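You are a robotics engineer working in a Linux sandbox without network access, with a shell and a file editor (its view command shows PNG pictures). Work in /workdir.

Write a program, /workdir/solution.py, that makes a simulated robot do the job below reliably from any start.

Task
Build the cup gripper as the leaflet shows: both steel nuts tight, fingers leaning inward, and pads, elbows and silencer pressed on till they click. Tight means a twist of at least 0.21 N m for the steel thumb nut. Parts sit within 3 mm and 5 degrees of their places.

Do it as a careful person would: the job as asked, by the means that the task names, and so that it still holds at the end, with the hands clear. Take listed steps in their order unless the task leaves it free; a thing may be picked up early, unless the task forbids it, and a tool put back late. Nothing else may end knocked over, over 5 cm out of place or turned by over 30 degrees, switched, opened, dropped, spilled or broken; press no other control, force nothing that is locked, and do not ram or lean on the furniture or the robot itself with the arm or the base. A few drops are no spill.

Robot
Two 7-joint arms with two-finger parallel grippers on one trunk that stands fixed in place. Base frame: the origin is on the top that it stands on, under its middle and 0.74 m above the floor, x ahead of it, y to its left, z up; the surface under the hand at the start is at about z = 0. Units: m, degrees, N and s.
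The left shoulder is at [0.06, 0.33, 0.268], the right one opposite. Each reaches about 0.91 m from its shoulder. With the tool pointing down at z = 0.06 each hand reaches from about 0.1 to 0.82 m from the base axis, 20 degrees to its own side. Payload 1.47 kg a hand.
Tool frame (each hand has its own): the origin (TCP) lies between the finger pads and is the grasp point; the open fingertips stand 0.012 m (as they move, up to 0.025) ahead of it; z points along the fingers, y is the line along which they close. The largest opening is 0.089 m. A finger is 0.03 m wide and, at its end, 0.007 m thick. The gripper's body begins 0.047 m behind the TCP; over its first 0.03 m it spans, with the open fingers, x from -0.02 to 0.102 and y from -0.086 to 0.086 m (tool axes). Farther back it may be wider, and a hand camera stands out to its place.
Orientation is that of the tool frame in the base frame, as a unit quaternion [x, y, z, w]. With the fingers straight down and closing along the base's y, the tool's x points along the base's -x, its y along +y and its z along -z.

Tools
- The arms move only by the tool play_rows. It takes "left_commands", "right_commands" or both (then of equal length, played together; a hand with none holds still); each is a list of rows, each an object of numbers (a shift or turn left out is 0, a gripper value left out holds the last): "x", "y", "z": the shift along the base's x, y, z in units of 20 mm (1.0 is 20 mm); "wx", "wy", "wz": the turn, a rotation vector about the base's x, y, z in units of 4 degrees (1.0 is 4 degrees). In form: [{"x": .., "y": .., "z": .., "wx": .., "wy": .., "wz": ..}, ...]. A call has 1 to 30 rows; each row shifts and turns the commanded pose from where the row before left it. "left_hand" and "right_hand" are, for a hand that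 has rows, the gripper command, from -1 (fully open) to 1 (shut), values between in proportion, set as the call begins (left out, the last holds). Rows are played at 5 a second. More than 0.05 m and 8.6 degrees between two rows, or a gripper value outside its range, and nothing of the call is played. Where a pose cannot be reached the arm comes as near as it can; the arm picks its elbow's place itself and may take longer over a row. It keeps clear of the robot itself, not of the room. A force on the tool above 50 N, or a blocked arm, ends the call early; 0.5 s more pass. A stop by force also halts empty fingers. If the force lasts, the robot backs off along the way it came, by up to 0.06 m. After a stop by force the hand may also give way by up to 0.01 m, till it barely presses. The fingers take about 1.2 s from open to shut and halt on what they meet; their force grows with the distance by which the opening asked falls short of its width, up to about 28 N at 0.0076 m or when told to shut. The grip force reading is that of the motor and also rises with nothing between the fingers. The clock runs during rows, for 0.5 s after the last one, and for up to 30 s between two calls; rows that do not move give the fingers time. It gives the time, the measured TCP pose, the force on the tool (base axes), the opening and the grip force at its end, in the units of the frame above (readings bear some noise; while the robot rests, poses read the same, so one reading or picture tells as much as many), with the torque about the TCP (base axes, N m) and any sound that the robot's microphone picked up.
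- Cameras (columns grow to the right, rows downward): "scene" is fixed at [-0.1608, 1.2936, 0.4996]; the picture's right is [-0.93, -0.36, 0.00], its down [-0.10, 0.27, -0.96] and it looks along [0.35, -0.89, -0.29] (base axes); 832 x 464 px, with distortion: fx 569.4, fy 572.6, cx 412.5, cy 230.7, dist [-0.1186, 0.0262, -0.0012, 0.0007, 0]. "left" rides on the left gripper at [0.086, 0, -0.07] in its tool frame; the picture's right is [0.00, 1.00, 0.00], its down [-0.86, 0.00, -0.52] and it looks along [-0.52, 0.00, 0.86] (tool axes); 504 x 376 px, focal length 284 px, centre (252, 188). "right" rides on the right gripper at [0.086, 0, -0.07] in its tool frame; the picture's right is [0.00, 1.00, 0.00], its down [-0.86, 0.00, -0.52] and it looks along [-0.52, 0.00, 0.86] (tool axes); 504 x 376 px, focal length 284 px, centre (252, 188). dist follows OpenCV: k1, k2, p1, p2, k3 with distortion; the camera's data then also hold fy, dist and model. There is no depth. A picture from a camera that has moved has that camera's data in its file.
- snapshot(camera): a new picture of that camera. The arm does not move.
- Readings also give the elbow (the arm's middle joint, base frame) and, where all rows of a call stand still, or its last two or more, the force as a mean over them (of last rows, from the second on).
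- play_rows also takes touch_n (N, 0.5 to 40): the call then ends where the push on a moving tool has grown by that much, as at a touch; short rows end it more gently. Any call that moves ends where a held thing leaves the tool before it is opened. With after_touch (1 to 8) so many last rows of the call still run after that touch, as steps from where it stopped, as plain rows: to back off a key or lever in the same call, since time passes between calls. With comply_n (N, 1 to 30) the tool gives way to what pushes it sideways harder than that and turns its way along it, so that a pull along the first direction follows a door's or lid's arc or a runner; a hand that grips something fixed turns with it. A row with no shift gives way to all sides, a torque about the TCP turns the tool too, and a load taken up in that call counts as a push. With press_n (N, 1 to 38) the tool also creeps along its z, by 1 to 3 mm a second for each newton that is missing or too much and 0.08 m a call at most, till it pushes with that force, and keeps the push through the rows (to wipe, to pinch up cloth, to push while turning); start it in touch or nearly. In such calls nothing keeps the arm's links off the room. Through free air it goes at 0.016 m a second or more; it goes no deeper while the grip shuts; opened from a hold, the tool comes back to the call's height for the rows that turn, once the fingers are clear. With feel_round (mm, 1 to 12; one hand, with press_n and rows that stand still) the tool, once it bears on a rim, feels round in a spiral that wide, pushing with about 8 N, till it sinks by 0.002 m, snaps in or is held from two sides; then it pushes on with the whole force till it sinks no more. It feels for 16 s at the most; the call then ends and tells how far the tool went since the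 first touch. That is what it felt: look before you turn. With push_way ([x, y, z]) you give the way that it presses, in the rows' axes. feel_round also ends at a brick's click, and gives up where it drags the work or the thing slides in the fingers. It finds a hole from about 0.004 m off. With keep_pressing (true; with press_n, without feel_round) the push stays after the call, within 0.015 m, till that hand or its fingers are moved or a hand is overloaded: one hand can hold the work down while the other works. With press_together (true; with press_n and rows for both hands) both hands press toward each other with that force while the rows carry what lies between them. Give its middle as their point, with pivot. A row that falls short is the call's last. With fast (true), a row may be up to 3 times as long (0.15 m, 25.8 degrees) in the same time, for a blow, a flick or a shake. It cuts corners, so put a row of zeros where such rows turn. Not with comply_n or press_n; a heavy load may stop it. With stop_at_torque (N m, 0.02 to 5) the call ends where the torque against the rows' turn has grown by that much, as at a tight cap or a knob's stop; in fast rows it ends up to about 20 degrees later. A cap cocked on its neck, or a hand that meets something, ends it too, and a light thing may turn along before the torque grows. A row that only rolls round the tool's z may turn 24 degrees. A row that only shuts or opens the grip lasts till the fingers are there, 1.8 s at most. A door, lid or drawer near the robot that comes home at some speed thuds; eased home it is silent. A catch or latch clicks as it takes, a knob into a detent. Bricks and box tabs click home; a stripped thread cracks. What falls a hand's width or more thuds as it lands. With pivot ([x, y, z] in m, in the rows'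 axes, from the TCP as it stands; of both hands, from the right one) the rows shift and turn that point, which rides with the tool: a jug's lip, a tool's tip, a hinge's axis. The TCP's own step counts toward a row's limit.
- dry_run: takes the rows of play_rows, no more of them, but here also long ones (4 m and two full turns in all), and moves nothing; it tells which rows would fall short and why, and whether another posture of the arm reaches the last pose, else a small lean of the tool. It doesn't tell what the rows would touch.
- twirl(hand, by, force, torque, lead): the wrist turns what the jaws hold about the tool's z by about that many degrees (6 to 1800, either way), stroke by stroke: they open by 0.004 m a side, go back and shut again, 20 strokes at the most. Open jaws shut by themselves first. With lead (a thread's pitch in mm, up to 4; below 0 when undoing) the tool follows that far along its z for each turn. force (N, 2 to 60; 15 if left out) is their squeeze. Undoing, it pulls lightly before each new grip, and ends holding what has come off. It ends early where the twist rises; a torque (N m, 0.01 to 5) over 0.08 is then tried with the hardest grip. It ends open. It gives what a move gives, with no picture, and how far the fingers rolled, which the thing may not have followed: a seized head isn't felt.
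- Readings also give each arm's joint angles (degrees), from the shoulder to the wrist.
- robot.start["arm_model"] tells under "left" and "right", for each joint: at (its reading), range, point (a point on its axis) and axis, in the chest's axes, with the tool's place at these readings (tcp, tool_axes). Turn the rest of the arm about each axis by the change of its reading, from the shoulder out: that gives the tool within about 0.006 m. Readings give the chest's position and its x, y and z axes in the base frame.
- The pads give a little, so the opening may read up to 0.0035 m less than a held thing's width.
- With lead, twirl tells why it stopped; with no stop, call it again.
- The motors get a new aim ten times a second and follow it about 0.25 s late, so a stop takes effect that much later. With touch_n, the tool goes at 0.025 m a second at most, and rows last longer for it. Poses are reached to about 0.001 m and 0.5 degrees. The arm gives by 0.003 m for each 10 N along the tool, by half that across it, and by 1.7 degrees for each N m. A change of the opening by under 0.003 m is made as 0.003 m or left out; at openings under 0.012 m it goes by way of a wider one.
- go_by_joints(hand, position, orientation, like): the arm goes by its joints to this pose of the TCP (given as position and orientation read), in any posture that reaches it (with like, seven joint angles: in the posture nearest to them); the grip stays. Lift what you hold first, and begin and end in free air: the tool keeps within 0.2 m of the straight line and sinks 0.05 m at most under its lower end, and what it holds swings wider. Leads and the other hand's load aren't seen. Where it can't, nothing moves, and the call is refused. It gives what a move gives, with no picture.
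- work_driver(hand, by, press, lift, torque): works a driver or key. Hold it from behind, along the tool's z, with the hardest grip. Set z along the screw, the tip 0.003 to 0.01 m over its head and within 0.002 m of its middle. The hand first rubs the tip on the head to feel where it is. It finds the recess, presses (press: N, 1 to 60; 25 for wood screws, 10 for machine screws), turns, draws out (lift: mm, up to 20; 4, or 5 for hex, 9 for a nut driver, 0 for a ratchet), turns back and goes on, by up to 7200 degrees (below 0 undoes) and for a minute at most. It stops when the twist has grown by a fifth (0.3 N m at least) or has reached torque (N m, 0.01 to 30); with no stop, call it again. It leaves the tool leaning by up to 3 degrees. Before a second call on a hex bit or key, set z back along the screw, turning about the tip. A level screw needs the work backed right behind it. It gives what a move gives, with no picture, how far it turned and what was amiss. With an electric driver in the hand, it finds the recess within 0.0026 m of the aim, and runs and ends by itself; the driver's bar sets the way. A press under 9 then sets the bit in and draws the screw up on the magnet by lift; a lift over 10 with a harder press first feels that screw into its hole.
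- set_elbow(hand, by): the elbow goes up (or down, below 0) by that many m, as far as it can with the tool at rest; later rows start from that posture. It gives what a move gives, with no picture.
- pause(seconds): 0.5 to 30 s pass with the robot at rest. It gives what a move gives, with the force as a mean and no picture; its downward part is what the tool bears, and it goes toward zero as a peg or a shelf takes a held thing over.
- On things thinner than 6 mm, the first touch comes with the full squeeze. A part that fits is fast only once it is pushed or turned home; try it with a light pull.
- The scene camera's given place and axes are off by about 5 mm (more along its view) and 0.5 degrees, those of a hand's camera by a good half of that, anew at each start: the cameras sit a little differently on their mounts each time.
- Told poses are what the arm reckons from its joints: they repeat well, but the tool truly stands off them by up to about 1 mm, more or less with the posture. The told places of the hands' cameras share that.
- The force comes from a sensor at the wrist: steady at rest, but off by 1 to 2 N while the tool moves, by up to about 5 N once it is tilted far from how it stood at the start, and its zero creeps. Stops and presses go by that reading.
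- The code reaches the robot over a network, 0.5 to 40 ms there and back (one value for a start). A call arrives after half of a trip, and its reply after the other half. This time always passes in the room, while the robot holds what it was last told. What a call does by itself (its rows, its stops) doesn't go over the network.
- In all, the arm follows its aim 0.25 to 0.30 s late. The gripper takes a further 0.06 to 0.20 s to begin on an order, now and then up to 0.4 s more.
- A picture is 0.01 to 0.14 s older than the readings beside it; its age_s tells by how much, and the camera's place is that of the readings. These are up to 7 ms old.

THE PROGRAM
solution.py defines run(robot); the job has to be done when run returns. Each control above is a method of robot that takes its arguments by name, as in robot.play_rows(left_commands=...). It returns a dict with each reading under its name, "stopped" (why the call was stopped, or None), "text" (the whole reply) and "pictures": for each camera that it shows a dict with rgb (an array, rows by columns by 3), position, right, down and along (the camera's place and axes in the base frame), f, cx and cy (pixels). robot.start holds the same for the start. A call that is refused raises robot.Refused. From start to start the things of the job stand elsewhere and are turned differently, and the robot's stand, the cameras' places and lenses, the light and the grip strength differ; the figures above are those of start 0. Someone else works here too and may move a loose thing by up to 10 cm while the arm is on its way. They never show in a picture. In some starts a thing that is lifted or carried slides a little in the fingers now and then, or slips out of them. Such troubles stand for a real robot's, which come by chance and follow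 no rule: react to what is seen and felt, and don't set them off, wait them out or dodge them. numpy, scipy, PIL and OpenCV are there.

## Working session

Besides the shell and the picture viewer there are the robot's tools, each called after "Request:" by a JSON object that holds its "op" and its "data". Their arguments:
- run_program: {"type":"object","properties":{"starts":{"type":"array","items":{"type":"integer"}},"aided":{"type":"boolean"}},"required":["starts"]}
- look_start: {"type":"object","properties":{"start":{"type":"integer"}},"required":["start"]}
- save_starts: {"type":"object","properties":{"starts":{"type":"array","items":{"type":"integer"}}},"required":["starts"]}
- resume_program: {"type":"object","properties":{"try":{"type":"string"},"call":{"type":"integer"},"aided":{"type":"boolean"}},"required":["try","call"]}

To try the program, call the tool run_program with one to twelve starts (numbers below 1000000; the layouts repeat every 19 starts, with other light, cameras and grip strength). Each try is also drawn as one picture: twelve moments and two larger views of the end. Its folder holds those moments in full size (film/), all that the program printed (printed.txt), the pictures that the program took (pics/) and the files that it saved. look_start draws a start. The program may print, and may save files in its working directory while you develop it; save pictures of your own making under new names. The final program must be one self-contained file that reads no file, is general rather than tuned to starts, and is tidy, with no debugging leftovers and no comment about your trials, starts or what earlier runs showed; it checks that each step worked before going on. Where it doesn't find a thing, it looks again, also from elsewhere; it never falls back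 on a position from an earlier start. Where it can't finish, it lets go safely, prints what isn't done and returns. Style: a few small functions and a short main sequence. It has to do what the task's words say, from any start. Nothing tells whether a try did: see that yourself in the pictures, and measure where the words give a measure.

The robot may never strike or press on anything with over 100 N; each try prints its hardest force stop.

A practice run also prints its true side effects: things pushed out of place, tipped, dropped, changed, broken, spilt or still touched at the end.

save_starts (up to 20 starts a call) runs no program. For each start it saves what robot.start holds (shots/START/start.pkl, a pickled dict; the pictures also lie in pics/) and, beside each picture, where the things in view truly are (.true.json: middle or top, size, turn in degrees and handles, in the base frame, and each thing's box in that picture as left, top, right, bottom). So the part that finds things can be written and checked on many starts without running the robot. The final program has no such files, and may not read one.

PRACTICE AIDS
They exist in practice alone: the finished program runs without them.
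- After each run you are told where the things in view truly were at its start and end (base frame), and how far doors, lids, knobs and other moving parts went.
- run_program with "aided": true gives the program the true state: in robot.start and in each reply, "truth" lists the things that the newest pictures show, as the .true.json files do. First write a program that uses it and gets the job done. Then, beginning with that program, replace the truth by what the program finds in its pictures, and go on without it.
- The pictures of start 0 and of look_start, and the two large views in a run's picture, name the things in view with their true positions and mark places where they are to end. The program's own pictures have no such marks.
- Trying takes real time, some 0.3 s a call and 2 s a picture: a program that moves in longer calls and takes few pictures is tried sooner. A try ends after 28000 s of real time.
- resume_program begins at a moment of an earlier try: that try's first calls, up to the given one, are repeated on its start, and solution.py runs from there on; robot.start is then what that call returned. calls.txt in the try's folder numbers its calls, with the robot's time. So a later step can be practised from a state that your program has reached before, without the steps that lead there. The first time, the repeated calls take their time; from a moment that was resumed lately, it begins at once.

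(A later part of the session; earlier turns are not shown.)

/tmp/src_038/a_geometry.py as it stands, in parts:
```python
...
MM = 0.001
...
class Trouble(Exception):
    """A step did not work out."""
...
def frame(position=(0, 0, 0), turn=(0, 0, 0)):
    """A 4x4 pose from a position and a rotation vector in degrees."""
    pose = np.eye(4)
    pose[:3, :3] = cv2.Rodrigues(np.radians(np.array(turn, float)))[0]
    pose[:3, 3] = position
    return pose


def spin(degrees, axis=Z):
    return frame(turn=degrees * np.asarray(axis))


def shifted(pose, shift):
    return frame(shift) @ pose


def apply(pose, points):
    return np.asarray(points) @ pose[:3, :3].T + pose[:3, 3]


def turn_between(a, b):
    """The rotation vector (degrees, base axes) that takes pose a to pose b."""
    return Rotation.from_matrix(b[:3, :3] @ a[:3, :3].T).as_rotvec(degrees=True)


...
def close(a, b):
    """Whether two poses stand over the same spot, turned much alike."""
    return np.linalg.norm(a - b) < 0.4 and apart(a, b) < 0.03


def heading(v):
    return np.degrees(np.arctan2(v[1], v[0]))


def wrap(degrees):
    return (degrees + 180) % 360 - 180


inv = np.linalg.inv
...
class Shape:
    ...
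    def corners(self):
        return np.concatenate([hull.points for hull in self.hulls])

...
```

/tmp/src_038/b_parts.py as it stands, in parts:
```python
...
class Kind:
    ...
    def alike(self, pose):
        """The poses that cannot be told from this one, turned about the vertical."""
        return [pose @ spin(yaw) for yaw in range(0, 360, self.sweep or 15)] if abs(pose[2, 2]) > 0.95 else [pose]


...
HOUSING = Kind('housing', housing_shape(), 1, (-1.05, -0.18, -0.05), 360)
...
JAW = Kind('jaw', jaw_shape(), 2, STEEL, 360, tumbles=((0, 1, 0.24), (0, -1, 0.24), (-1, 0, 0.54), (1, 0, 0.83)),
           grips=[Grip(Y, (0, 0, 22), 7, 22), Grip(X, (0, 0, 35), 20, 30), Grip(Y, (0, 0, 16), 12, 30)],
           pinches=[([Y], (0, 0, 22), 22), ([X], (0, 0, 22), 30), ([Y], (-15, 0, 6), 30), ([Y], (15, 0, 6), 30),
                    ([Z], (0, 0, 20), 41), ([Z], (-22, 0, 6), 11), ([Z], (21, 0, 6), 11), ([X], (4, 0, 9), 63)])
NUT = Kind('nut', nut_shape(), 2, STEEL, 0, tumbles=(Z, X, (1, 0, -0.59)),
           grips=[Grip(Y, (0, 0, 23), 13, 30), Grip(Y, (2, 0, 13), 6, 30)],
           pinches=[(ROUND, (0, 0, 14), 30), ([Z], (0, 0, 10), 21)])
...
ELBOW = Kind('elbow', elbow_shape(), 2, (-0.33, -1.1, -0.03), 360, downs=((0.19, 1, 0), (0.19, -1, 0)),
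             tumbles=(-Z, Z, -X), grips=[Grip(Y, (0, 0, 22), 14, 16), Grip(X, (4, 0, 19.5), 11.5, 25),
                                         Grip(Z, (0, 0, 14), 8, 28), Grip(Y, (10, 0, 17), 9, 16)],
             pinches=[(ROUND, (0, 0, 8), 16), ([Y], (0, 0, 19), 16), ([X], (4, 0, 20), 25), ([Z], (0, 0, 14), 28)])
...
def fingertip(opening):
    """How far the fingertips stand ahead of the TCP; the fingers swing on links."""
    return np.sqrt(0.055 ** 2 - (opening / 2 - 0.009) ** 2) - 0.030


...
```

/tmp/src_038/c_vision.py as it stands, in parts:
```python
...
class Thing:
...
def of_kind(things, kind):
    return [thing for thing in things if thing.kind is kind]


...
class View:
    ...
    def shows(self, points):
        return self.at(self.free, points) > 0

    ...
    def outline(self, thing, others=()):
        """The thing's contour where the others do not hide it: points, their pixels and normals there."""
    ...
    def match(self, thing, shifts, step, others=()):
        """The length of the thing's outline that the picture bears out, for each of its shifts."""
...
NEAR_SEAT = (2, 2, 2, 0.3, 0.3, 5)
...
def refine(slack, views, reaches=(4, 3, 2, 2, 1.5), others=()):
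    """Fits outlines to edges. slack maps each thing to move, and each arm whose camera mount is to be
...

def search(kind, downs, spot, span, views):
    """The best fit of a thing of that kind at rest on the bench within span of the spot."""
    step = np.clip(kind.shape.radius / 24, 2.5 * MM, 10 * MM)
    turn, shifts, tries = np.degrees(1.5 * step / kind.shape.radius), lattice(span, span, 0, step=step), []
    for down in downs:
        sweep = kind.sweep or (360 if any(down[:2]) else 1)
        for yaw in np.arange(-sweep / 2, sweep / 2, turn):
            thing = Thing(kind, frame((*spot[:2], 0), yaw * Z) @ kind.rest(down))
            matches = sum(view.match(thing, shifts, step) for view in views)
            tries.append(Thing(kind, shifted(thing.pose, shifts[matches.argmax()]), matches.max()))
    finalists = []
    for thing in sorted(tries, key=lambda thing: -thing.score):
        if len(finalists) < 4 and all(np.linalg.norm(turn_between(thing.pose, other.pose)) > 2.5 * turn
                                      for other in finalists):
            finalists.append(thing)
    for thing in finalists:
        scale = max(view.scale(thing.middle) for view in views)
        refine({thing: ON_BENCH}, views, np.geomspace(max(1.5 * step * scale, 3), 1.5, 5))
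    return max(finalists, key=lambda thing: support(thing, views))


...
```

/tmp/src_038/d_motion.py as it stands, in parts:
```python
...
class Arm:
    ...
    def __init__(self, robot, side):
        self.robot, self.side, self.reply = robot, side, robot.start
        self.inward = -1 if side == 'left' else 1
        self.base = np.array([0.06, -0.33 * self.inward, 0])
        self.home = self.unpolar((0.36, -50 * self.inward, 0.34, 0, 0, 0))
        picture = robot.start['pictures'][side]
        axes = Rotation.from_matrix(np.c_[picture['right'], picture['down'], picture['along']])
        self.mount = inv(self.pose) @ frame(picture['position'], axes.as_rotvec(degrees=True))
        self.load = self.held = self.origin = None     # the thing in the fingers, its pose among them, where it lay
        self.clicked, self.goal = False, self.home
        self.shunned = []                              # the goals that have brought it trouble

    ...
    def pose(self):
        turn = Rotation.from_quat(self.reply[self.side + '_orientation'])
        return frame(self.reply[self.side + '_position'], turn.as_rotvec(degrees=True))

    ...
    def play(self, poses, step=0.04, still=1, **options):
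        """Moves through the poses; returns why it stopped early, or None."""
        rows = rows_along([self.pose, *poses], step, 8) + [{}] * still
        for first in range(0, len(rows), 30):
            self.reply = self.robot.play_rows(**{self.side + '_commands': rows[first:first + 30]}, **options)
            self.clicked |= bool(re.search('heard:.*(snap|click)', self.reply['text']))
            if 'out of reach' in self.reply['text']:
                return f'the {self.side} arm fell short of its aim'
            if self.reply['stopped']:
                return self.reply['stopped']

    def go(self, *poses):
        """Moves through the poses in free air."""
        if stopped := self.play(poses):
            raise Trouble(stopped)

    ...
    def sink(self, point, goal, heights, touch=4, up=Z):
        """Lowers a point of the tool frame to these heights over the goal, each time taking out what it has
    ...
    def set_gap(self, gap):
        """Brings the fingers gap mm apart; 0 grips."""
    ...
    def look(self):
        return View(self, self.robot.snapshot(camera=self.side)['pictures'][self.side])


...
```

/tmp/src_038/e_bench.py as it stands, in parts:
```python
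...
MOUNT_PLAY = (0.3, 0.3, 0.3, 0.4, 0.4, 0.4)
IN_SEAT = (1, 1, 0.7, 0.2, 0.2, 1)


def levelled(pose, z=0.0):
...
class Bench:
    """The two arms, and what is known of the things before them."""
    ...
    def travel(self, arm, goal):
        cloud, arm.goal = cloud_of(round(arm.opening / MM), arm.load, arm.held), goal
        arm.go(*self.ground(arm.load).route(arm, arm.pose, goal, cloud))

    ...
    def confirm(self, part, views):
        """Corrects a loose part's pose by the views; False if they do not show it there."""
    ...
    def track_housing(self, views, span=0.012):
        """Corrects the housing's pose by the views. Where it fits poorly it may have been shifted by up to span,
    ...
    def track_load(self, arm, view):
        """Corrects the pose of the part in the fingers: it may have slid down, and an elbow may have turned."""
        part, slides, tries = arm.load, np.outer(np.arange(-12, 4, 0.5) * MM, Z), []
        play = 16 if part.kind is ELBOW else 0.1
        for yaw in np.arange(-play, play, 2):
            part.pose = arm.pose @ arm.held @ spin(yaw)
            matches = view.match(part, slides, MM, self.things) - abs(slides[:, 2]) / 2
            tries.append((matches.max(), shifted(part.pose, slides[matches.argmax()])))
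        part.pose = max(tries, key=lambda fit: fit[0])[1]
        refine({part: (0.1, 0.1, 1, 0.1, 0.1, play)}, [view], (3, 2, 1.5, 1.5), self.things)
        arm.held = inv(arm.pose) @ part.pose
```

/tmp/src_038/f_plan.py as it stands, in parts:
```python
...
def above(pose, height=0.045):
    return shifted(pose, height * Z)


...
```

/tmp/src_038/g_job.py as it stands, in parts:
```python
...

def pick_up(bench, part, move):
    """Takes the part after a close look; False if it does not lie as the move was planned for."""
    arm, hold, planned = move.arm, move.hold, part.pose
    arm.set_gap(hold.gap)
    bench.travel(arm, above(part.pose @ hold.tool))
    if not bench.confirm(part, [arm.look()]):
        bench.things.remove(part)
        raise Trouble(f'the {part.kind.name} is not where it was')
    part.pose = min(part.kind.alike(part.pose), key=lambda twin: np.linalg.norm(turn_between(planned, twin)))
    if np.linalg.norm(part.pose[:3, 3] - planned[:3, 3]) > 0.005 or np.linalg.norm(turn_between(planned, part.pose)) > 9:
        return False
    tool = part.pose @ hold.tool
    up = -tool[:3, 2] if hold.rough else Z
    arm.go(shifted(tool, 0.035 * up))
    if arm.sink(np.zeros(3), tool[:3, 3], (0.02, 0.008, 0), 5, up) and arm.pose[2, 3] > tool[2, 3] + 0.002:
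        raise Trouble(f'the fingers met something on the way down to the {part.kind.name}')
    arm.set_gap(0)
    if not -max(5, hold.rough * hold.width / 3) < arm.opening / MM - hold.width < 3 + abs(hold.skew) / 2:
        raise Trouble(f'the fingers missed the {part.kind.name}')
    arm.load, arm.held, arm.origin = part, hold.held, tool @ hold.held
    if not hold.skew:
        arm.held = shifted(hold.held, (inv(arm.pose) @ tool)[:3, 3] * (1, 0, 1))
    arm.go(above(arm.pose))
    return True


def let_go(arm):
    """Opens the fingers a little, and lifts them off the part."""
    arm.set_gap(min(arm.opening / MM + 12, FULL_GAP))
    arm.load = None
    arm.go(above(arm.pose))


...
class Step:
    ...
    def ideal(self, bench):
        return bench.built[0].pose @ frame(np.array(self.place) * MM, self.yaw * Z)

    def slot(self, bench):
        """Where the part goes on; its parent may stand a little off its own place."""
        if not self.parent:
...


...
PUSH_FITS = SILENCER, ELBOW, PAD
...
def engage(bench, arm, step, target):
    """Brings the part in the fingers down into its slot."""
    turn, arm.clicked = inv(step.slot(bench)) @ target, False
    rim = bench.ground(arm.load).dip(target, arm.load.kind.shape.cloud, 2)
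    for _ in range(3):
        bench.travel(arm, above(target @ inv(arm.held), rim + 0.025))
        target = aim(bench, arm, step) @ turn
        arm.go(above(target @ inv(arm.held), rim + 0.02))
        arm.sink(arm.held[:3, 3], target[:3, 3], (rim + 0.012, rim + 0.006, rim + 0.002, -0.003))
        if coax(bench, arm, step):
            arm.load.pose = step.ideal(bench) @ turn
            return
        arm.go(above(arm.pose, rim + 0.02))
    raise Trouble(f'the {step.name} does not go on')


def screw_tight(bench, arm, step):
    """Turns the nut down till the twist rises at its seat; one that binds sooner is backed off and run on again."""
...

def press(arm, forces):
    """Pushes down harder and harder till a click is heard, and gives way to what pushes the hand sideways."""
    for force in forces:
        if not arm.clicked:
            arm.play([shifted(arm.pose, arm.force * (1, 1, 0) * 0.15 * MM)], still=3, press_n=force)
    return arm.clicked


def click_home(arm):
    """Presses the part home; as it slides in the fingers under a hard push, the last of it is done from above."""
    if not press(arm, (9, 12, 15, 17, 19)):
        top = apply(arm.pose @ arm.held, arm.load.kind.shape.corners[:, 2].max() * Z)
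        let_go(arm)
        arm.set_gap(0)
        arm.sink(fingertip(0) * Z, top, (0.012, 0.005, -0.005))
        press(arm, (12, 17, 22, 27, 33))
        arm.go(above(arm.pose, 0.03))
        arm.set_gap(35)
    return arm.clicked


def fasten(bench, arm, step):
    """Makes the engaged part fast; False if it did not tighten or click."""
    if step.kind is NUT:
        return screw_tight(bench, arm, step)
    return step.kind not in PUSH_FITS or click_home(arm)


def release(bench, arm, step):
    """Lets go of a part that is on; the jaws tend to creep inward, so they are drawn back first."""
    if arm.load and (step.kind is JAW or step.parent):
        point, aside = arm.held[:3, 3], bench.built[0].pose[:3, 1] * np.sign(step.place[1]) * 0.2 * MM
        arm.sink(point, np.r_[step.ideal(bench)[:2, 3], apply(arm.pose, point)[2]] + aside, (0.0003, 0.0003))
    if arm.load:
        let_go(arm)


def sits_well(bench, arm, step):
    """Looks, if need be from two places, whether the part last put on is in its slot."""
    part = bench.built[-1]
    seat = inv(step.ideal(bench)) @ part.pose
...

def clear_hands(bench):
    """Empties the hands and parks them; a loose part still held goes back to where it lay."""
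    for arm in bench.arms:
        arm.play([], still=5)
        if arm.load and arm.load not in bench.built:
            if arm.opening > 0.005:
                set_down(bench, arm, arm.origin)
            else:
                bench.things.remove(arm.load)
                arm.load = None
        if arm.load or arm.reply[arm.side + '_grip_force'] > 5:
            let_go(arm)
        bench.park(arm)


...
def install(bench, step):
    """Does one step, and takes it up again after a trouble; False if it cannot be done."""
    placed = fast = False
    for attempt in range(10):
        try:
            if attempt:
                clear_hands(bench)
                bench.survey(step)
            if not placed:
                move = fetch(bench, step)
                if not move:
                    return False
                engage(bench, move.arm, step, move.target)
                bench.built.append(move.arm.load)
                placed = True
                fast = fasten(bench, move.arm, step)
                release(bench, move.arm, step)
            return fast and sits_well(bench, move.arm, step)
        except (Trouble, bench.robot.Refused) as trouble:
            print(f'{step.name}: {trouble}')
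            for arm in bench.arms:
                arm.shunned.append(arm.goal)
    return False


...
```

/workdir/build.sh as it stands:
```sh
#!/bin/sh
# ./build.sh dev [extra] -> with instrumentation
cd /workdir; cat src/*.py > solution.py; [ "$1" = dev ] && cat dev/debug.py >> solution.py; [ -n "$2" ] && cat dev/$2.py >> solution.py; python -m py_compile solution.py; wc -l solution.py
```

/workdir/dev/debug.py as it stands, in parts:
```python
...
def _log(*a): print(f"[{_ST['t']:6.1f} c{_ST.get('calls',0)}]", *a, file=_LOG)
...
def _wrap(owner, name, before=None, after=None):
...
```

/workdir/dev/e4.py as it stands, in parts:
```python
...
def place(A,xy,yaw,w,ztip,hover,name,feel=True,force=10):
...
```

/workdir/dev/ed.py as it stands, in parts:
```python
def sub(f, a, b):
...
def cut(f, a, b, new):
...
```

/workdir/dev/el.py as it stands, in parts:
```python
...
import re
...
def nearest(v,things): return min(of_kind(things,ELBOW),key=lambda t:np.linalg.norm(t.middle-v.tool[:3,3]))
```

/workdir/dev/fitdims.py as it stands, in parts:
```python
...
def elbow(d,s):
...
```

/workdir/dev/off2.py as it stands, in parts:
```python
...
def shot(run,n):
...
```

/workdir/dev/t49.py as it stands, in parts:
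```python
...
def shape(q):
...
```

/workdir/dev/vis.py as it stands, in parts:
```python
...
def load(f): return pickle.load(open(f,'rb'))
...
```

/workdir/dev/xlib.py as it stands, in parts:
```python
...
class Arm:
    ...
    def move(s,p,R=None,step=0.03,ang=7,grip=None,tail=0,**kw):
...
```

```bash
cd /workdir; export OMP_NUM_THREADS=1 OPENBLAS_NUM_THREADS=1; python - <<'E'
exec(open('/workdir/dev/ed.py').read())
sub('src/c_vision.py','''def search(kind, downs, spot, span, views):''','''def aim_outlet(elbow, view):
    """Turns the elbow about its axis to where the picture is steepest across the outline of its pale outlet."""
    def steepness(yaw):
        points, pixels, normals = view.outline(Thing(ELBOW, elbow.pose @ spin(yaw)))
        keep = view.shows(points) & (apply(inv(elbow.pose @ spin(yaw)), points)[:, 0] > 7.8 * MM)
        gx, gy = (cv2.remap(slope, np.float32(pixels[:, None]), None, cv2.INTER_CUBIC)[:, 0] for slope in view.slopes)
        across = np.linalg.norm(gx * normals[:, :1] + gy * normals[:, 1:], axis=1)
        return (1 + across @ keep) / (1 + np.linalg.norm(normals, axis=1) @ keep) * (1 - (yaw / 40) ** 2)
    elbow.pose = elbow.pose @ spin(max(np.arange(-15, 15, 0.5), key=steepness))


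def search(kind, downs, spot, span, views):''')
cut('src/e_bench.py','''        part, slides, tries = arm.load,''',None,'''        part, slides = arm.load, np.outer(np.arange(-12, 4, 0.5) * MM, Z)
        part.pose = arm.pose @ arm.held
        matches = view.match(part, slides, MM, self.things) - abs(slides[:, 2]) / 2
        part.pose = shifted(part.pose, slides[matches.argmax()])
        refine({part: IN_FINGERS}, [view], (3, 2, 1.5, 1.5), self.things)
        if part.kind is ELBOW:
            aim_outlet(part, view)
        arm.held = inv(arm.pose) @ part.pose
''')
sub('src/e_bench.py','''IN_SEAT = (1, 1, 0.7, 0.2, 0.2, 1)
''','''IN_SEAT = (1, 1, 0.7, 0.2, 0.2, 1)
IN_FINGERS = (0.1, 0.1, 1, 0.1, 0.1, 0.1)
''')
sub('src/d_motion.py','''        self.clicked, self.goal = False, self.home
        self.shunned = []                              # the goals that have brought it trouble''','''        self.fast = False                              # whether the part that it last put on is fast
        self.goal, self.shunned = self.home, []        # its last goal, and those that have brought it trouble''')
sub('src/d_motion.py','''            self.clicked |= bool(re.search('heard:.*(snap|click)', self.reply['text']))
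''','''            if sound := re.search('heard:.*(snap|click|pop)', self.reply['text']):
                self.fast = sound[1] != 'pop'
''')
cut('src/g_job.py','def pick_up(','def let_go(','''def take_hold(arm, part, hold):
    """Comes down on the part with open fingers, and grips it."""
    tool = part.pose @ hold.tool
    up = -tool[:3, 2] if hold.rough else Z
    arm.go(shifted(tool, 0.035 * up))
    if arm.sink(np.zeros(3), tool[:3, 3], (0.02, 0.008, 0), 5, up) and arm.pose[2, 3] > tool[2, 3] + 0.002:
        raise Trouble(f'the fingers met something on the way down to the {part.kind.name}')
    arm.set_gap(0)
    if not -max(5, hold.rough * hold.width / 3) < arm.opening / MM - hold.width < 3 + abs(hold.skew) / 2:
        raise Trouble(f'the fingers missed the {part.kind.name}')
    arm.load, arm.held, arm.origin = part, hold.held, tool @ hold.held
    if not hold.skew:
        arm.held = shifted(hold.held, (inv(arm.pose) @ tool)[:3, 3] * (1, 0, 1))


def pick_up(bench, part, move):
    """Takes the part after a close look; False if it does not lie as the move was planned for."""
    arm, planned = move.arm, part.pose
    arm.set_gap(move.hold.gap)
    bench.travel(arm, above(part.pose @ move.hold.tool))
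    if not bench.confirm(part, [arm.look()]):
        bench.things.remove(part)
        raise Trouble(f'the {part.kind.name} is not where it was')
    part.pose = min(part.kind.alike(part.pose), key=lambda twin: np.linalg.norm(turn_between(planned, twin)))
    if np.linalg.norm(part.pose[:3, 3] - planned[:3, 3]) > 0.005 or np.linalg.norm(turn_between(planned, part.pose)) > 9:
        return False
    take_hold(arm, part, move.hold)
    arm.go(above(arm.pose))
    return True


''')
sub('src/g_job.py','turn, arm.clicked = inv(step.slot(bench)) @ target, False','turn, arm.fast = inv(step.slot(bench)) @ target, False')
cut('src/g_job.py','def press(arm','def clear_hands(','''def press(arm, forces):
    """Pushes down harder and harder till a click is heard, and gives way to what pushes the hand sideways."""
    for force in forces:
        if not arm.fast:
            arm.play([shifted(arm.pose, arm.force * (1, 1, 0) * 0.15 * MM)], still=3, press_n=force)


def click_home(arm):
    """Presses the part home; as it slides in the fingers under a hard push, the last of it is done from above."""
    press(arm, (9, 12, 15, 17, 19))
    if not arm.fast:
        top = apply(arm.pose @ arm.held, arm.load.kind.shape.corners[:, 2].max() * Z)
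        let_go(arm)
        arm.set_gap(0)
        arm.sink(fingertip(0) * Z, top, (0.012, 0.005, -0.005))
        press(arm, (12, 17, 22, 27, 33))
        arm.go(above(arm.pose, 0.03))
        arm.set_gap(35)


def release(bench, arm, step):
    """Lets go of a part that is on; the jaws tend to creep inward, so they are drawn back first."""
    if step.kind is JAW or step.parent:
        point, aside = arm.held[:3, 3], bench.built[0].pose[:3, 1] * np.sign(step.place[1]) * 0.2 * MM
        arm.sink(point, np.r_[step.ideal(bench)[:2, 3], apply(arm.pose, point)[2]] + aside, (0.0003, 0.0003))
    let_go(arm)


def fasten(bench, arm, step):
    """Makes the engaged part fast as its kind asks, and lets go of it."""
    if step.kind in PUSH_FITS:
        click_home(arm)
    else:
        arm.fast = step.kind is not NUT or screw_tight(bench, arm, step)
    if arm.load:
        release(bench, arm, step)


def sits_well(bench, arm, step):
    """Looks, if need be from two places, whether the part last put on is in its slot."""
    part = bench.built[-1]
    seat = inv(step.ideal(bench)) @ part.pose
    for retreat in (0, 0.04):
        lookout = above(step.ideal(bench) @ seat @ inv(arm.held) @ frame(-retreat * X), 0.045 + retreat)
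        if not close(arm.pose, lookout) or retreat:
            bench.travel(arm, lookout)
        view = arm.look()
        bench.track_housing([view])
        part.pose = ideal = step.ideal(bench) @ seat
        refine({part: NEAR_SEAT}, [view], others=bench.things)
        if part.kind is ELBOW:
            aim_outlet(part, view)
        if part.score > 0.15 and np.linalg.norm((part.pose - ideal)[:3, 3]) < 0.004:
            return True
    return False


def make_sure(bench, step, move):
    """Whether the part last put on is as it should be. One that is not fast is fastened anew,
    and an elbow that sits askew is twisted loose and true for that."""
    arm, part = move.arm, bench.built[-1]
    for tries_left in (2, 1, 0):
        if not sits_well(bench, arm, step):
            return False
        twist = turn_between(step.ideal(bench), part.pose)[2] if part.kind is ELBOW else 0
        if arm.fast and abs(twist) < (3.5 if tries_left else 5):
            return True
        if tries_left:
            arm.set_gap(move.hold.gap)
            take_hold(arm, part, move.hold)
            part.pose = part.pose @ spin(-twist)
            arm.go(arm.pose @ arm.held @ spin(-twist) @ inv(arm.held))
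            fasten(bench, arm, step)
    return False


''')
sub('src/g_job.py','''    placed = fast = False
''','''    placed = False
''')
sub('src/g_job.py','''                fast = fasten(bench, move.arm, step)
                release(bench, move.arm, step)
            return fast and sits_well(bench, move.arm, step)
''','''                fasten(bench, move.arm, step)
            return make_sure(bench, step, move)
''')
E
grep -n "clicked" src/*.py dev/debug.py; tail -15 src/e_bench.py
cat > dev/t56.py <<'E'
exec(open('/workdir/dev/el.py').read())
C=pickle.load(open('/tmp/el_c.pkl','rb'))
def yaw_of(t,things): return wrap(heading(t.pose[:3,0])-heading(of_kind(things,HOUSING)[0].pose[:3,0])-180)
R=[]
for s,(true,ref,_) in C.items():
    run,side,nc,nl,na,inh,logged=s
    v,things,d=shot(run,nl); b=Bench.__new__(Bench); b.things=things; a=v.arm; b.track_load(a,v)
    dif=inv(d['held_after'])@a.held
    v,things,d=shot(run,na); t=nearest(v,things); row=[np.nan if true is None else true,heading(dif[:3,0]),dif[2,3]*1000]; base=t.pose
    for st in (0,-6,6):
        t.pose=base@spin(st); refine({t:NEAR_SEAT},[v],others=things); aim_outlet(t,v); row.append(yaw_of(t,things))
    R.append(row)
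    if np.nanmax(np.abs(row))>2.4: print(run,side,np.round(row,1))
R=np.array(R); print('true, in-hand change, dz, after x3'); print(np.nanmean(R,0).round(2),np.nanstd(R,0).round(2))
k=R[:,0]==R[:,0]; print((R[k][:,[1,3,4,5]]-R[k][:,:1]).std(0),(R[k][:,[1,3,4,5]]-R[k][:,:1]).mean(0))
E
python dev/t56.py
```

```text
            self.put_housing(known @ spin(yaw))
            matches = sum(view.match(part, shifts, step, self.things) for part in self.built for view in views)
            tries.append((matches.max(), shifted(known @ spin(yaw), shifts[matches.argmax()])))
        return max(tries, key=lambda fit: fit[0])[1]

    def track_load(self, arm, view):
        """Corrects the pose of the part in the fingers: it may have slid down, and an elbow may have turned."""
        part, slides = arm.load, np.outer(np.arange(-12, 4, 0.5) * MM, Z)
        part.pose = arm.pose @ arm.held
        matches = view.match(part, slides, MM, self.things) - abs(slides[:, 2]) / 2
        part.pose = shifted(part.pose, slides[matches.argmax()])
        refine({part: IN_FINGERS}, [view], (3, 2, 1.5, 1.5), self.things)
        if part.kind is ELBOW:
            aim_outlet(part, view)
        arm.held = inv(arm.pose) @ part.pose
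026_start50 right [ nan -0.1 -0.   2.2  2.6  2.8]
026_start51 right [nan 0.5 0.1 2.7 2.9 2.5]
036_start121 right [ nan  1.2  0.1 -3.1 -3.2 -3.1]
039_start133 left [-7.  -4.4 -0.1 -7.  -7.2 -6.9]
true, in-hand change, dz, after x3
[-0.21  0.07  0.01 -0.5  -0.66 -0.29] [1.47 0.55 0.05 1.11 1.05 1.14]
[0.87 0.77 0.69 0.81] [ 0.28 -0.32 -0.58 -0.15]
```

```bash
cd /workdir; cat > dev/askew.py <<'E'

# ---- injected faults (development only)
_track0, _done = Bench.track_load, []
def _track(b, arm, view):
    _track0(b, arm, view)
    if arm.load.kind is ELBOW: arm.held = arm.held @ spin((7, -5)[len(b.built) % 2] * (1 if b.built[0].pose[0, 3] > 0.28 else -1))
Bench.track_load = _track
_fasten0 = fasten
def fasten(bench, arm, step):
    first = step not in _done; _done.append(step); _log('FASTEN', step.name, first)
    if first and step.name in ('silencer', 'left pad'): return release(bench, arm, step)
    _fasten0(bench, arm, step)
    if first and step.name == 'right nut': arm.fast = False
_wrap(G, 'sits_well', after=lambda m, o, b, a, s: _log('  sits', o, f'{turn_between(s.ideal(b), b.built[-1].pose)[2]:.1f}', a.fast, [(t['centre'], t['yaw']) for t in _ST['truth'] or [] if s.kind is ELBOW and 'elbow' in t['name']]))
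E
./build.sh dev askew
```

```text
1833 solution.py
```

Request:
{"op": "run_program", "data": {"starts": [133,135,139,128], "aided": true}}

```text
start 133: the program ran to its end; ended at 2803 s after 1122 calls; force stops 0; side effects: none; picture: runs/041_start133/film.png
truly, at the start (base frame, m): wedge piston middle [0.397, 0.438, 0.024], turned -155.0 degrees; sliding jaw middle [0.162, 0.008, 0.021], turned 101.0 degrees; cup finger middle [0.395, -0.035, 0.038], turned 47.0 degrees; sliding jaw middle [0.445, -0.237, 0.021], turned 122.0 degrees; cup finger middle [0.15, 0.24, 0.038], turned 120.0 degrees; guide cover middle [0.391, 0.18, 0.006], turned 91.0 degrees; finger pad middle [0.45, -0.155, 0.013], turned -9.0 degrees; finger pad middle [0.07, -0.155, 0.013], turned 40.0 degrees; steel thumb nut middle [0.286, -0.097, 0.011], turned 131.0 degrees; air elbow middle [0.194, 0.233, 0.007], turned 171.0 degrees; steel thumb nut middle [0.354, -0.102, 0.011], turned -20.0 degrees; air elbow middle [0.483, 0.407, 0.007], turned -142.0 degrees; air silencer middle [0.308, 0.433, 0.01], turned -114.0 degrees; cavity half middle [0.437, 0.586, 0.044], turned -90.0 degrees; cavity half middle [0.342, 0.586, 0.044], turned -90.0 degrees; cavity half middle [0.437, 0.662, 0.044], turned 90.0 degrees
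truly, at the end (base frame, m): wedge piston middle [0.307, 0.185, 0.03], turned 123.0 degrees; sliding jaw middle [0.307, 0.144, 0.045], turned -90.0 degrees; cup finger middle [0.395, -0.035, 0.038], turned 47.0 degrees; sliding jaw middle [0.307, 0.225, 0.045], turned 90.0 degrees; cup finger middle [0.15, 0.24, 0.038], turned 120.0 degrees; guide cover middle [0.307, 0.184, 0.042], turned -90.0 degrees; finger pad middle [0.45, -0.155, 0.013], turned -9.0 degrees; finger pad middle [0.07, -0.155, 0.013], turned 40.0 degrees; steel thumb nut middle [0.307, 0.285, 0.058], turned 170.0 degrees; air elbow middle [0.194, 0.233, 0.007], turned 171.0 degrees; steel thumb nut middle [0.307, 0.085, 0.058], turned -29.0 degrees; air elbow middle [0.483, 0.407, 0.007], turned -142.0 degrees; air silencer middle [0.257, 0.185, 0.035], turned -33.0 degrees; cavity half middle [0.342, 0.586, 0.044], turned -90.0 degrees; cavity half middle [0.342, 0.662, 0.044], turned 90.0 degrees; cavity half middle [0.437, 0.586, 0.044], turned -90.0 degrees
piston: stopped in row 15 (left hand): the held thing left the tool; the commanded pose is now the measured one
right jaw: stopped in row 6 (right hand): the held thing left the tool; the commanded pose is now the measured one
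cover: stopped in row 3 (right hand): the held thing left the tool; the commanded pose is now the measured one
cover: stopped in row 3 (left hand): the held thing left the tool; the commanded pose is now the measured one
silencer: the fingers met something on the way down to the silencer
silencer: the fingers met something on the way down to the silencer
silencer: the fingers met something on the way down to the silencer
silencer: the fingers met something on the way down to the silencer
silencer: the fingers met something on the way down to the silencer
silencer: the fingers met something on the way down to the silencer
silencer: the fingers met something on the way down to the silencer
silencer: the fingers met something on the way down to the silencer
silencer: the fingers met something on the way down to the silencer
silencer: the fingers met something on the way down to the silencer
Not done: silencer, right elbow, left elbow, right finger, left finger, right pad, left pad

start 135: the program ran to its end; ended at 2245 s after 875 calls; force stops 0; side effects: none; picture: runs/041_start135/film.png
truly, at the start (base frame, m): wedge piston middle [0.317, -0.025, 0.024], turned 110.0 degrees; sliding jaw middle [0.319, -0.76, 0.021], turned -14.0 degrees; cup finger middle [0.44, -0.57, 0.038], turned 93.0 degrees; sliding jaw middle [0.103, -0.55, 0.021], turned -139.0 degrees; cup finger middle [0.243, -0.573, 0.038], turned 72.0 degrees; guide cover middle [0.406, -0.255, 0.006], turned -80.0 degrees; finger pad middle [0.138, -0.671, 0.013], turned -157.0 degrees; finger pad middle [0.376, -0.626, 0.013], turned 67.0 degrees; steel thumb nut middle [0.189, -0.289, 0.011], turned -146.0 degrees; steel thumb nut middle [0.13, -0.479, 0.011],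 turned 18.0 degrees; air elbow middle [0.456, -0.085, 0.007], turned -97.0 degrees; air silencer middle [0.183, -0.132, 0.01], turned 100.0 degrees; cavity half middle [0.342, 0.086, 0.044], turned -90.0 degrees; cavity half middle [0.437, 0.086, 0.044], turned -90.0 degrees; cavity half middle [0.342, 0.162, 0.044], turned 90.0 degrees; cavity half middle [0.437, 0.162, 0.044], turned 90.0 degrees
truly, at the end (base frame, m): wedge piston middle [0.307, -0.315, 0.03], turned -160.0 degrees; sliding jaw middle [0.307, -0.275, 0.045], turned 90.0 degrees; cup finger middle [0.44, -0.57, 0.038], turned 93.0 degrees; sliding jaw middle [0.306, -0.355, 0.045], turned -90.0 degrees; cup finger middle [0.243, -0.573, 0.038], turned 72.0 degrees; guide cover middle [0.306, -0.315, 0.042], turned -90.0 degrees; finger pad middle [0.138, -0.671, 0.013], turned -157.0 degrees; finger pad middle [0.376, -0.626, 0.013], turned 67.0 degrees; steel thumb nut middle [0.307, -0.215, 0.058], turned 145.0 degrees; air elbow middle [0.117, -0.195, 0.007], turned -42.0 degrees; steel thumb nut middle [0.306, -0.415, 0.058], turned 83.0 degrees; air elbow middle [0.456, -0.085, 0.007], turned -97.0 degrees; air silencer middle [0.256, -0.315, 0.035], turned 75.0 degrees; core pin middle [0.407, 0.375, 0.072], turned -90.0 degrees; core pin middle [0.407, 0.325, 0.072], turned -90.0 degrees; mould base middle [0.282, 0.35, 0.082], turned -90.0 degrees
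silencer: the fingers met something on the way down to the silencer
silencer: the fingers met something on the way down to the silencer
silencer: the fingers met something on the way down to the silencer
silencer: the fingers met something on the way down to the silencer
silencer: the fingers met something on the way down to the silencer
silencer: the fingers met something on the way down to the silencer
silencer: the fingers met something on the way down to the silencer
silencer: the fingers met something on the way down to the silencer
silencer: the fingers met something on the way down to the silencer
silencer: the fingers met something on the way down to the silencer
Not done: silencer, right elbow, left elbow, right finger, left finger, right pad, left pad

start 139: the program ran to its end; ended at 2291 s after 898 calls; force stops 0; side effects: none; picture: runs/041_start139/film.png
truly, at the start (base frame, m): wedge piston middle [0.244, 0.387, 0.024], turned 170.0 degrees; sliding jaw middle [0.177, -0.116, 0.021], turned -91.0 degrees; cup finger middle [0.123, -0.032, 0.038], turned 176.0 degrees; sliding jaw middle [0.234, -0.236, 0.021], turned 4.0 degrees; cup finger middle [0.081, -0.105, 0.038], turned -142.0 degrees; guide cover middle [0.371, 0.083, 0.006], turned 76.0 degrees; finger pad middle [0.426, -0.064, 0.013], turned -24.0 degrees; finger pad middle [0.369, -0.221, 0.013], turned -57.0 degrees; steel thumb nut middle [0.354, -0.118, 0.011], turned -79.0 degrees; air elbow middle [0.296, 0.269, 0.007], turned 151.0 degrees; steel thumb nut middle [0.249, -0.122, 0.011], turned -113.0 degrees; air elbow middle [0.229, 0.23, 0.007], turned -107.0 degrees; air silencer middle [0.091, 0.181, 0.01], turned -85.0 degrees; cavity half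 middle [0.387, 0.487, 0.044], turned -90.0 degrees; cavity half middle [0.292, 0.487, 0.044], turned -90.0 degrees; gripper leaflet middle [0.57, 0.124, 0.133], turned -87.0 degrees
truly, at the end (base frame, m): wedge piston middle [0.257, 0.085, 0.03], turned 125.0 degrees; sliding jaw middle [0.256, 0.044, 0.045], turned -90.0 degrees; cup finger middle [0.123, -0.032, 0.038], turned 176.0 degrees; sliding jaw middle [0.257, 0.126, 0.045], turned 90.0 degrees; cup finger middle [0.081, -0.105, 0.038], turned -142.0 degrees; guide cover middle [0.257, 0.085, 0.042], turned 90.0 degrees; finger pad middle [0.426, -0.064, 0.013], turned -24.0 degrees; finger pad middle [0.369, -0.221, 0.013], turned -57.0 degrees; steel thumb nut middle [0.257, -0.015, 0.058], turned -70.0 degrees; air elbow middle [0.296, 0.269, 0.007], turned 151.0 degrees; steel thumb nut middle [0.257, 0.185, 0.058], turned -146.0 degrees; air elbow middle [0.229, 0.23, 0.007], turned -107.0 degrees; air silencer middle [0.207, 0.085, 0.035], turned -91.0 degrees; cavity half middle [0.292, 0.562, 0.044], turned 90.0 degrees; guide bush middle [0.357, 0.675, 0.05], turned -90.0 degrees; core pin middle [0.357, 0.725, 0.072], turned -90.0 degrees
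right nut: the nut is not where it was
silencer: the fingers met something on the way down to the silencer
silencer: the fingers met something on the way down to the silencer
silencer: the fingers met something on the way down to the silencer
silencer: the fingers met something on the way down to the silencer
silencer: the fingers met something on the way down to the silencer
silencer: the fingers met something on the way down to the silencer
silencer: the fingers met something on the way down to the silencer
silencer: the fingers met something on the way down to the silencer
silencer: the fingers met something on the way down to the silencer
silencer: the fingers met something on the way down to the silencer
Not done: silencer, right elbow, left elbow, right finger, left finger, right pad, left pad

start 128: the program ran to its end; ended at 2257 s after 892 calls; force stops 0; side effects: none; picture: runs/041_start128/film.png
truly, at the start (base frame, m): wedge piston middle [0.184, -0.036, 0.024], turned -117.0 degrees; sliding jaw middle [0.302, 0.037, 0.021], turned -170.0 degrees; cup finger middle [0.464, -0.5, 0.038], turned -46.0 degrees; sliding jaw middle [0.456, -0.159, 0.021], turned 31.0 degrees; cup finger middle [0.326, -0.363, 0.038], turned -53.0 degrees; guide cover middle [0.426, 0.075, 0.006], turned -107.0 degrees; finger pad middle [0.374, -0.165, 0.013], turned -134.0 degrees; finger pad middle [0.465, -0.407, 0.013], turned 166.0 degrees; steel thumb nut middle [0.464, -0.256, 0.011], turned 106.0 degrees; air elbow middle [0.331, 0.096, 0.007], turned -120.0 degrees; steel thumb nut middle [0.182, -0.176, 0.011], turned 37.0 degrees; air elbow middle [0.174, 0.062, 0.007], turned 137.0 degrees; air silencer middle [0.142, 0.173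, 0.01], turned 94.0 degrees; gripper leaflet middle [0.621, -0.194, 0.133], turned -91.0 degrees; cavity half middle [0.437, 0.287, 0.044], turned -90.0 degrees; cavity half middle [0.342, 0.287, 0.044], turned -90.0 degrees
truly, at the end (base frame, m): wedge piston middle [0.307, -0.115, 0.03], turned -103.0 degrees; sliding jaw middle [0.307, -0.075, 0.045], turned 90.0 degrees; cup finger middle [0.464, -0.5, 0.038], turned -46.0 degrees; sliding jaw middle [0.307, -0.155, 0.045], turned -90.0 degrees; cup finger middle [0.326, -0.363, 0.038], turned -53.0 degrees; guide cover middle [0.307, -0.115, 0.042], turned -90.0 degrees; finger pad middle [0.374, -0.165, 0.013], turned -134.0 degrees; finger pad middle [0.465, -0.407, 0.013], turned 166.0 degrees; steel thumb nut middle [0.307, -0.215, 0.058], turned 84.0 degrees; air elbow middle [0.331, 0.096, 0.007], turned -120.0 degrees; steel thumb nut middle [0.307, -0.015, 0.058], turned -14.0 degrees; air elbow middle [0.174, 0.062, 0.007], turned 137.0 degrees; air silencer middle [0.257, -0.115, 0.035], turned -160.0 degrees; core pin middle [0.407, 0.575, 0.072], turned -90.0 degrees; core pin middle [0.407, 0.525, 0.072], turned -90.0 degrees; mould base middle [0.282, 0.55, 0.082], turned -90.0 degrees
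right jaw: the jaw is not where it was
silencer: the fingers met something on the way down to the silencer
silencer: the left arm fell short of its aim
silencer: the fingers met something on the way down to the silencer
silencer: the fingers met something on the way down to the silencer
silencer: the fingers met something on the way down to the silencer
silencer: the fingers met something on the way down to the silencer
silencer: the fingers met something on the way down to the silencer
silencer: the fingers met something on the way down to the silencer
silencer: the left arm fell short of its aim
silencer: the fingers met something on the way down to the silencer
Not done: silencer, right elbow, left elbow, right finger, left finger, right pad, left pad
```

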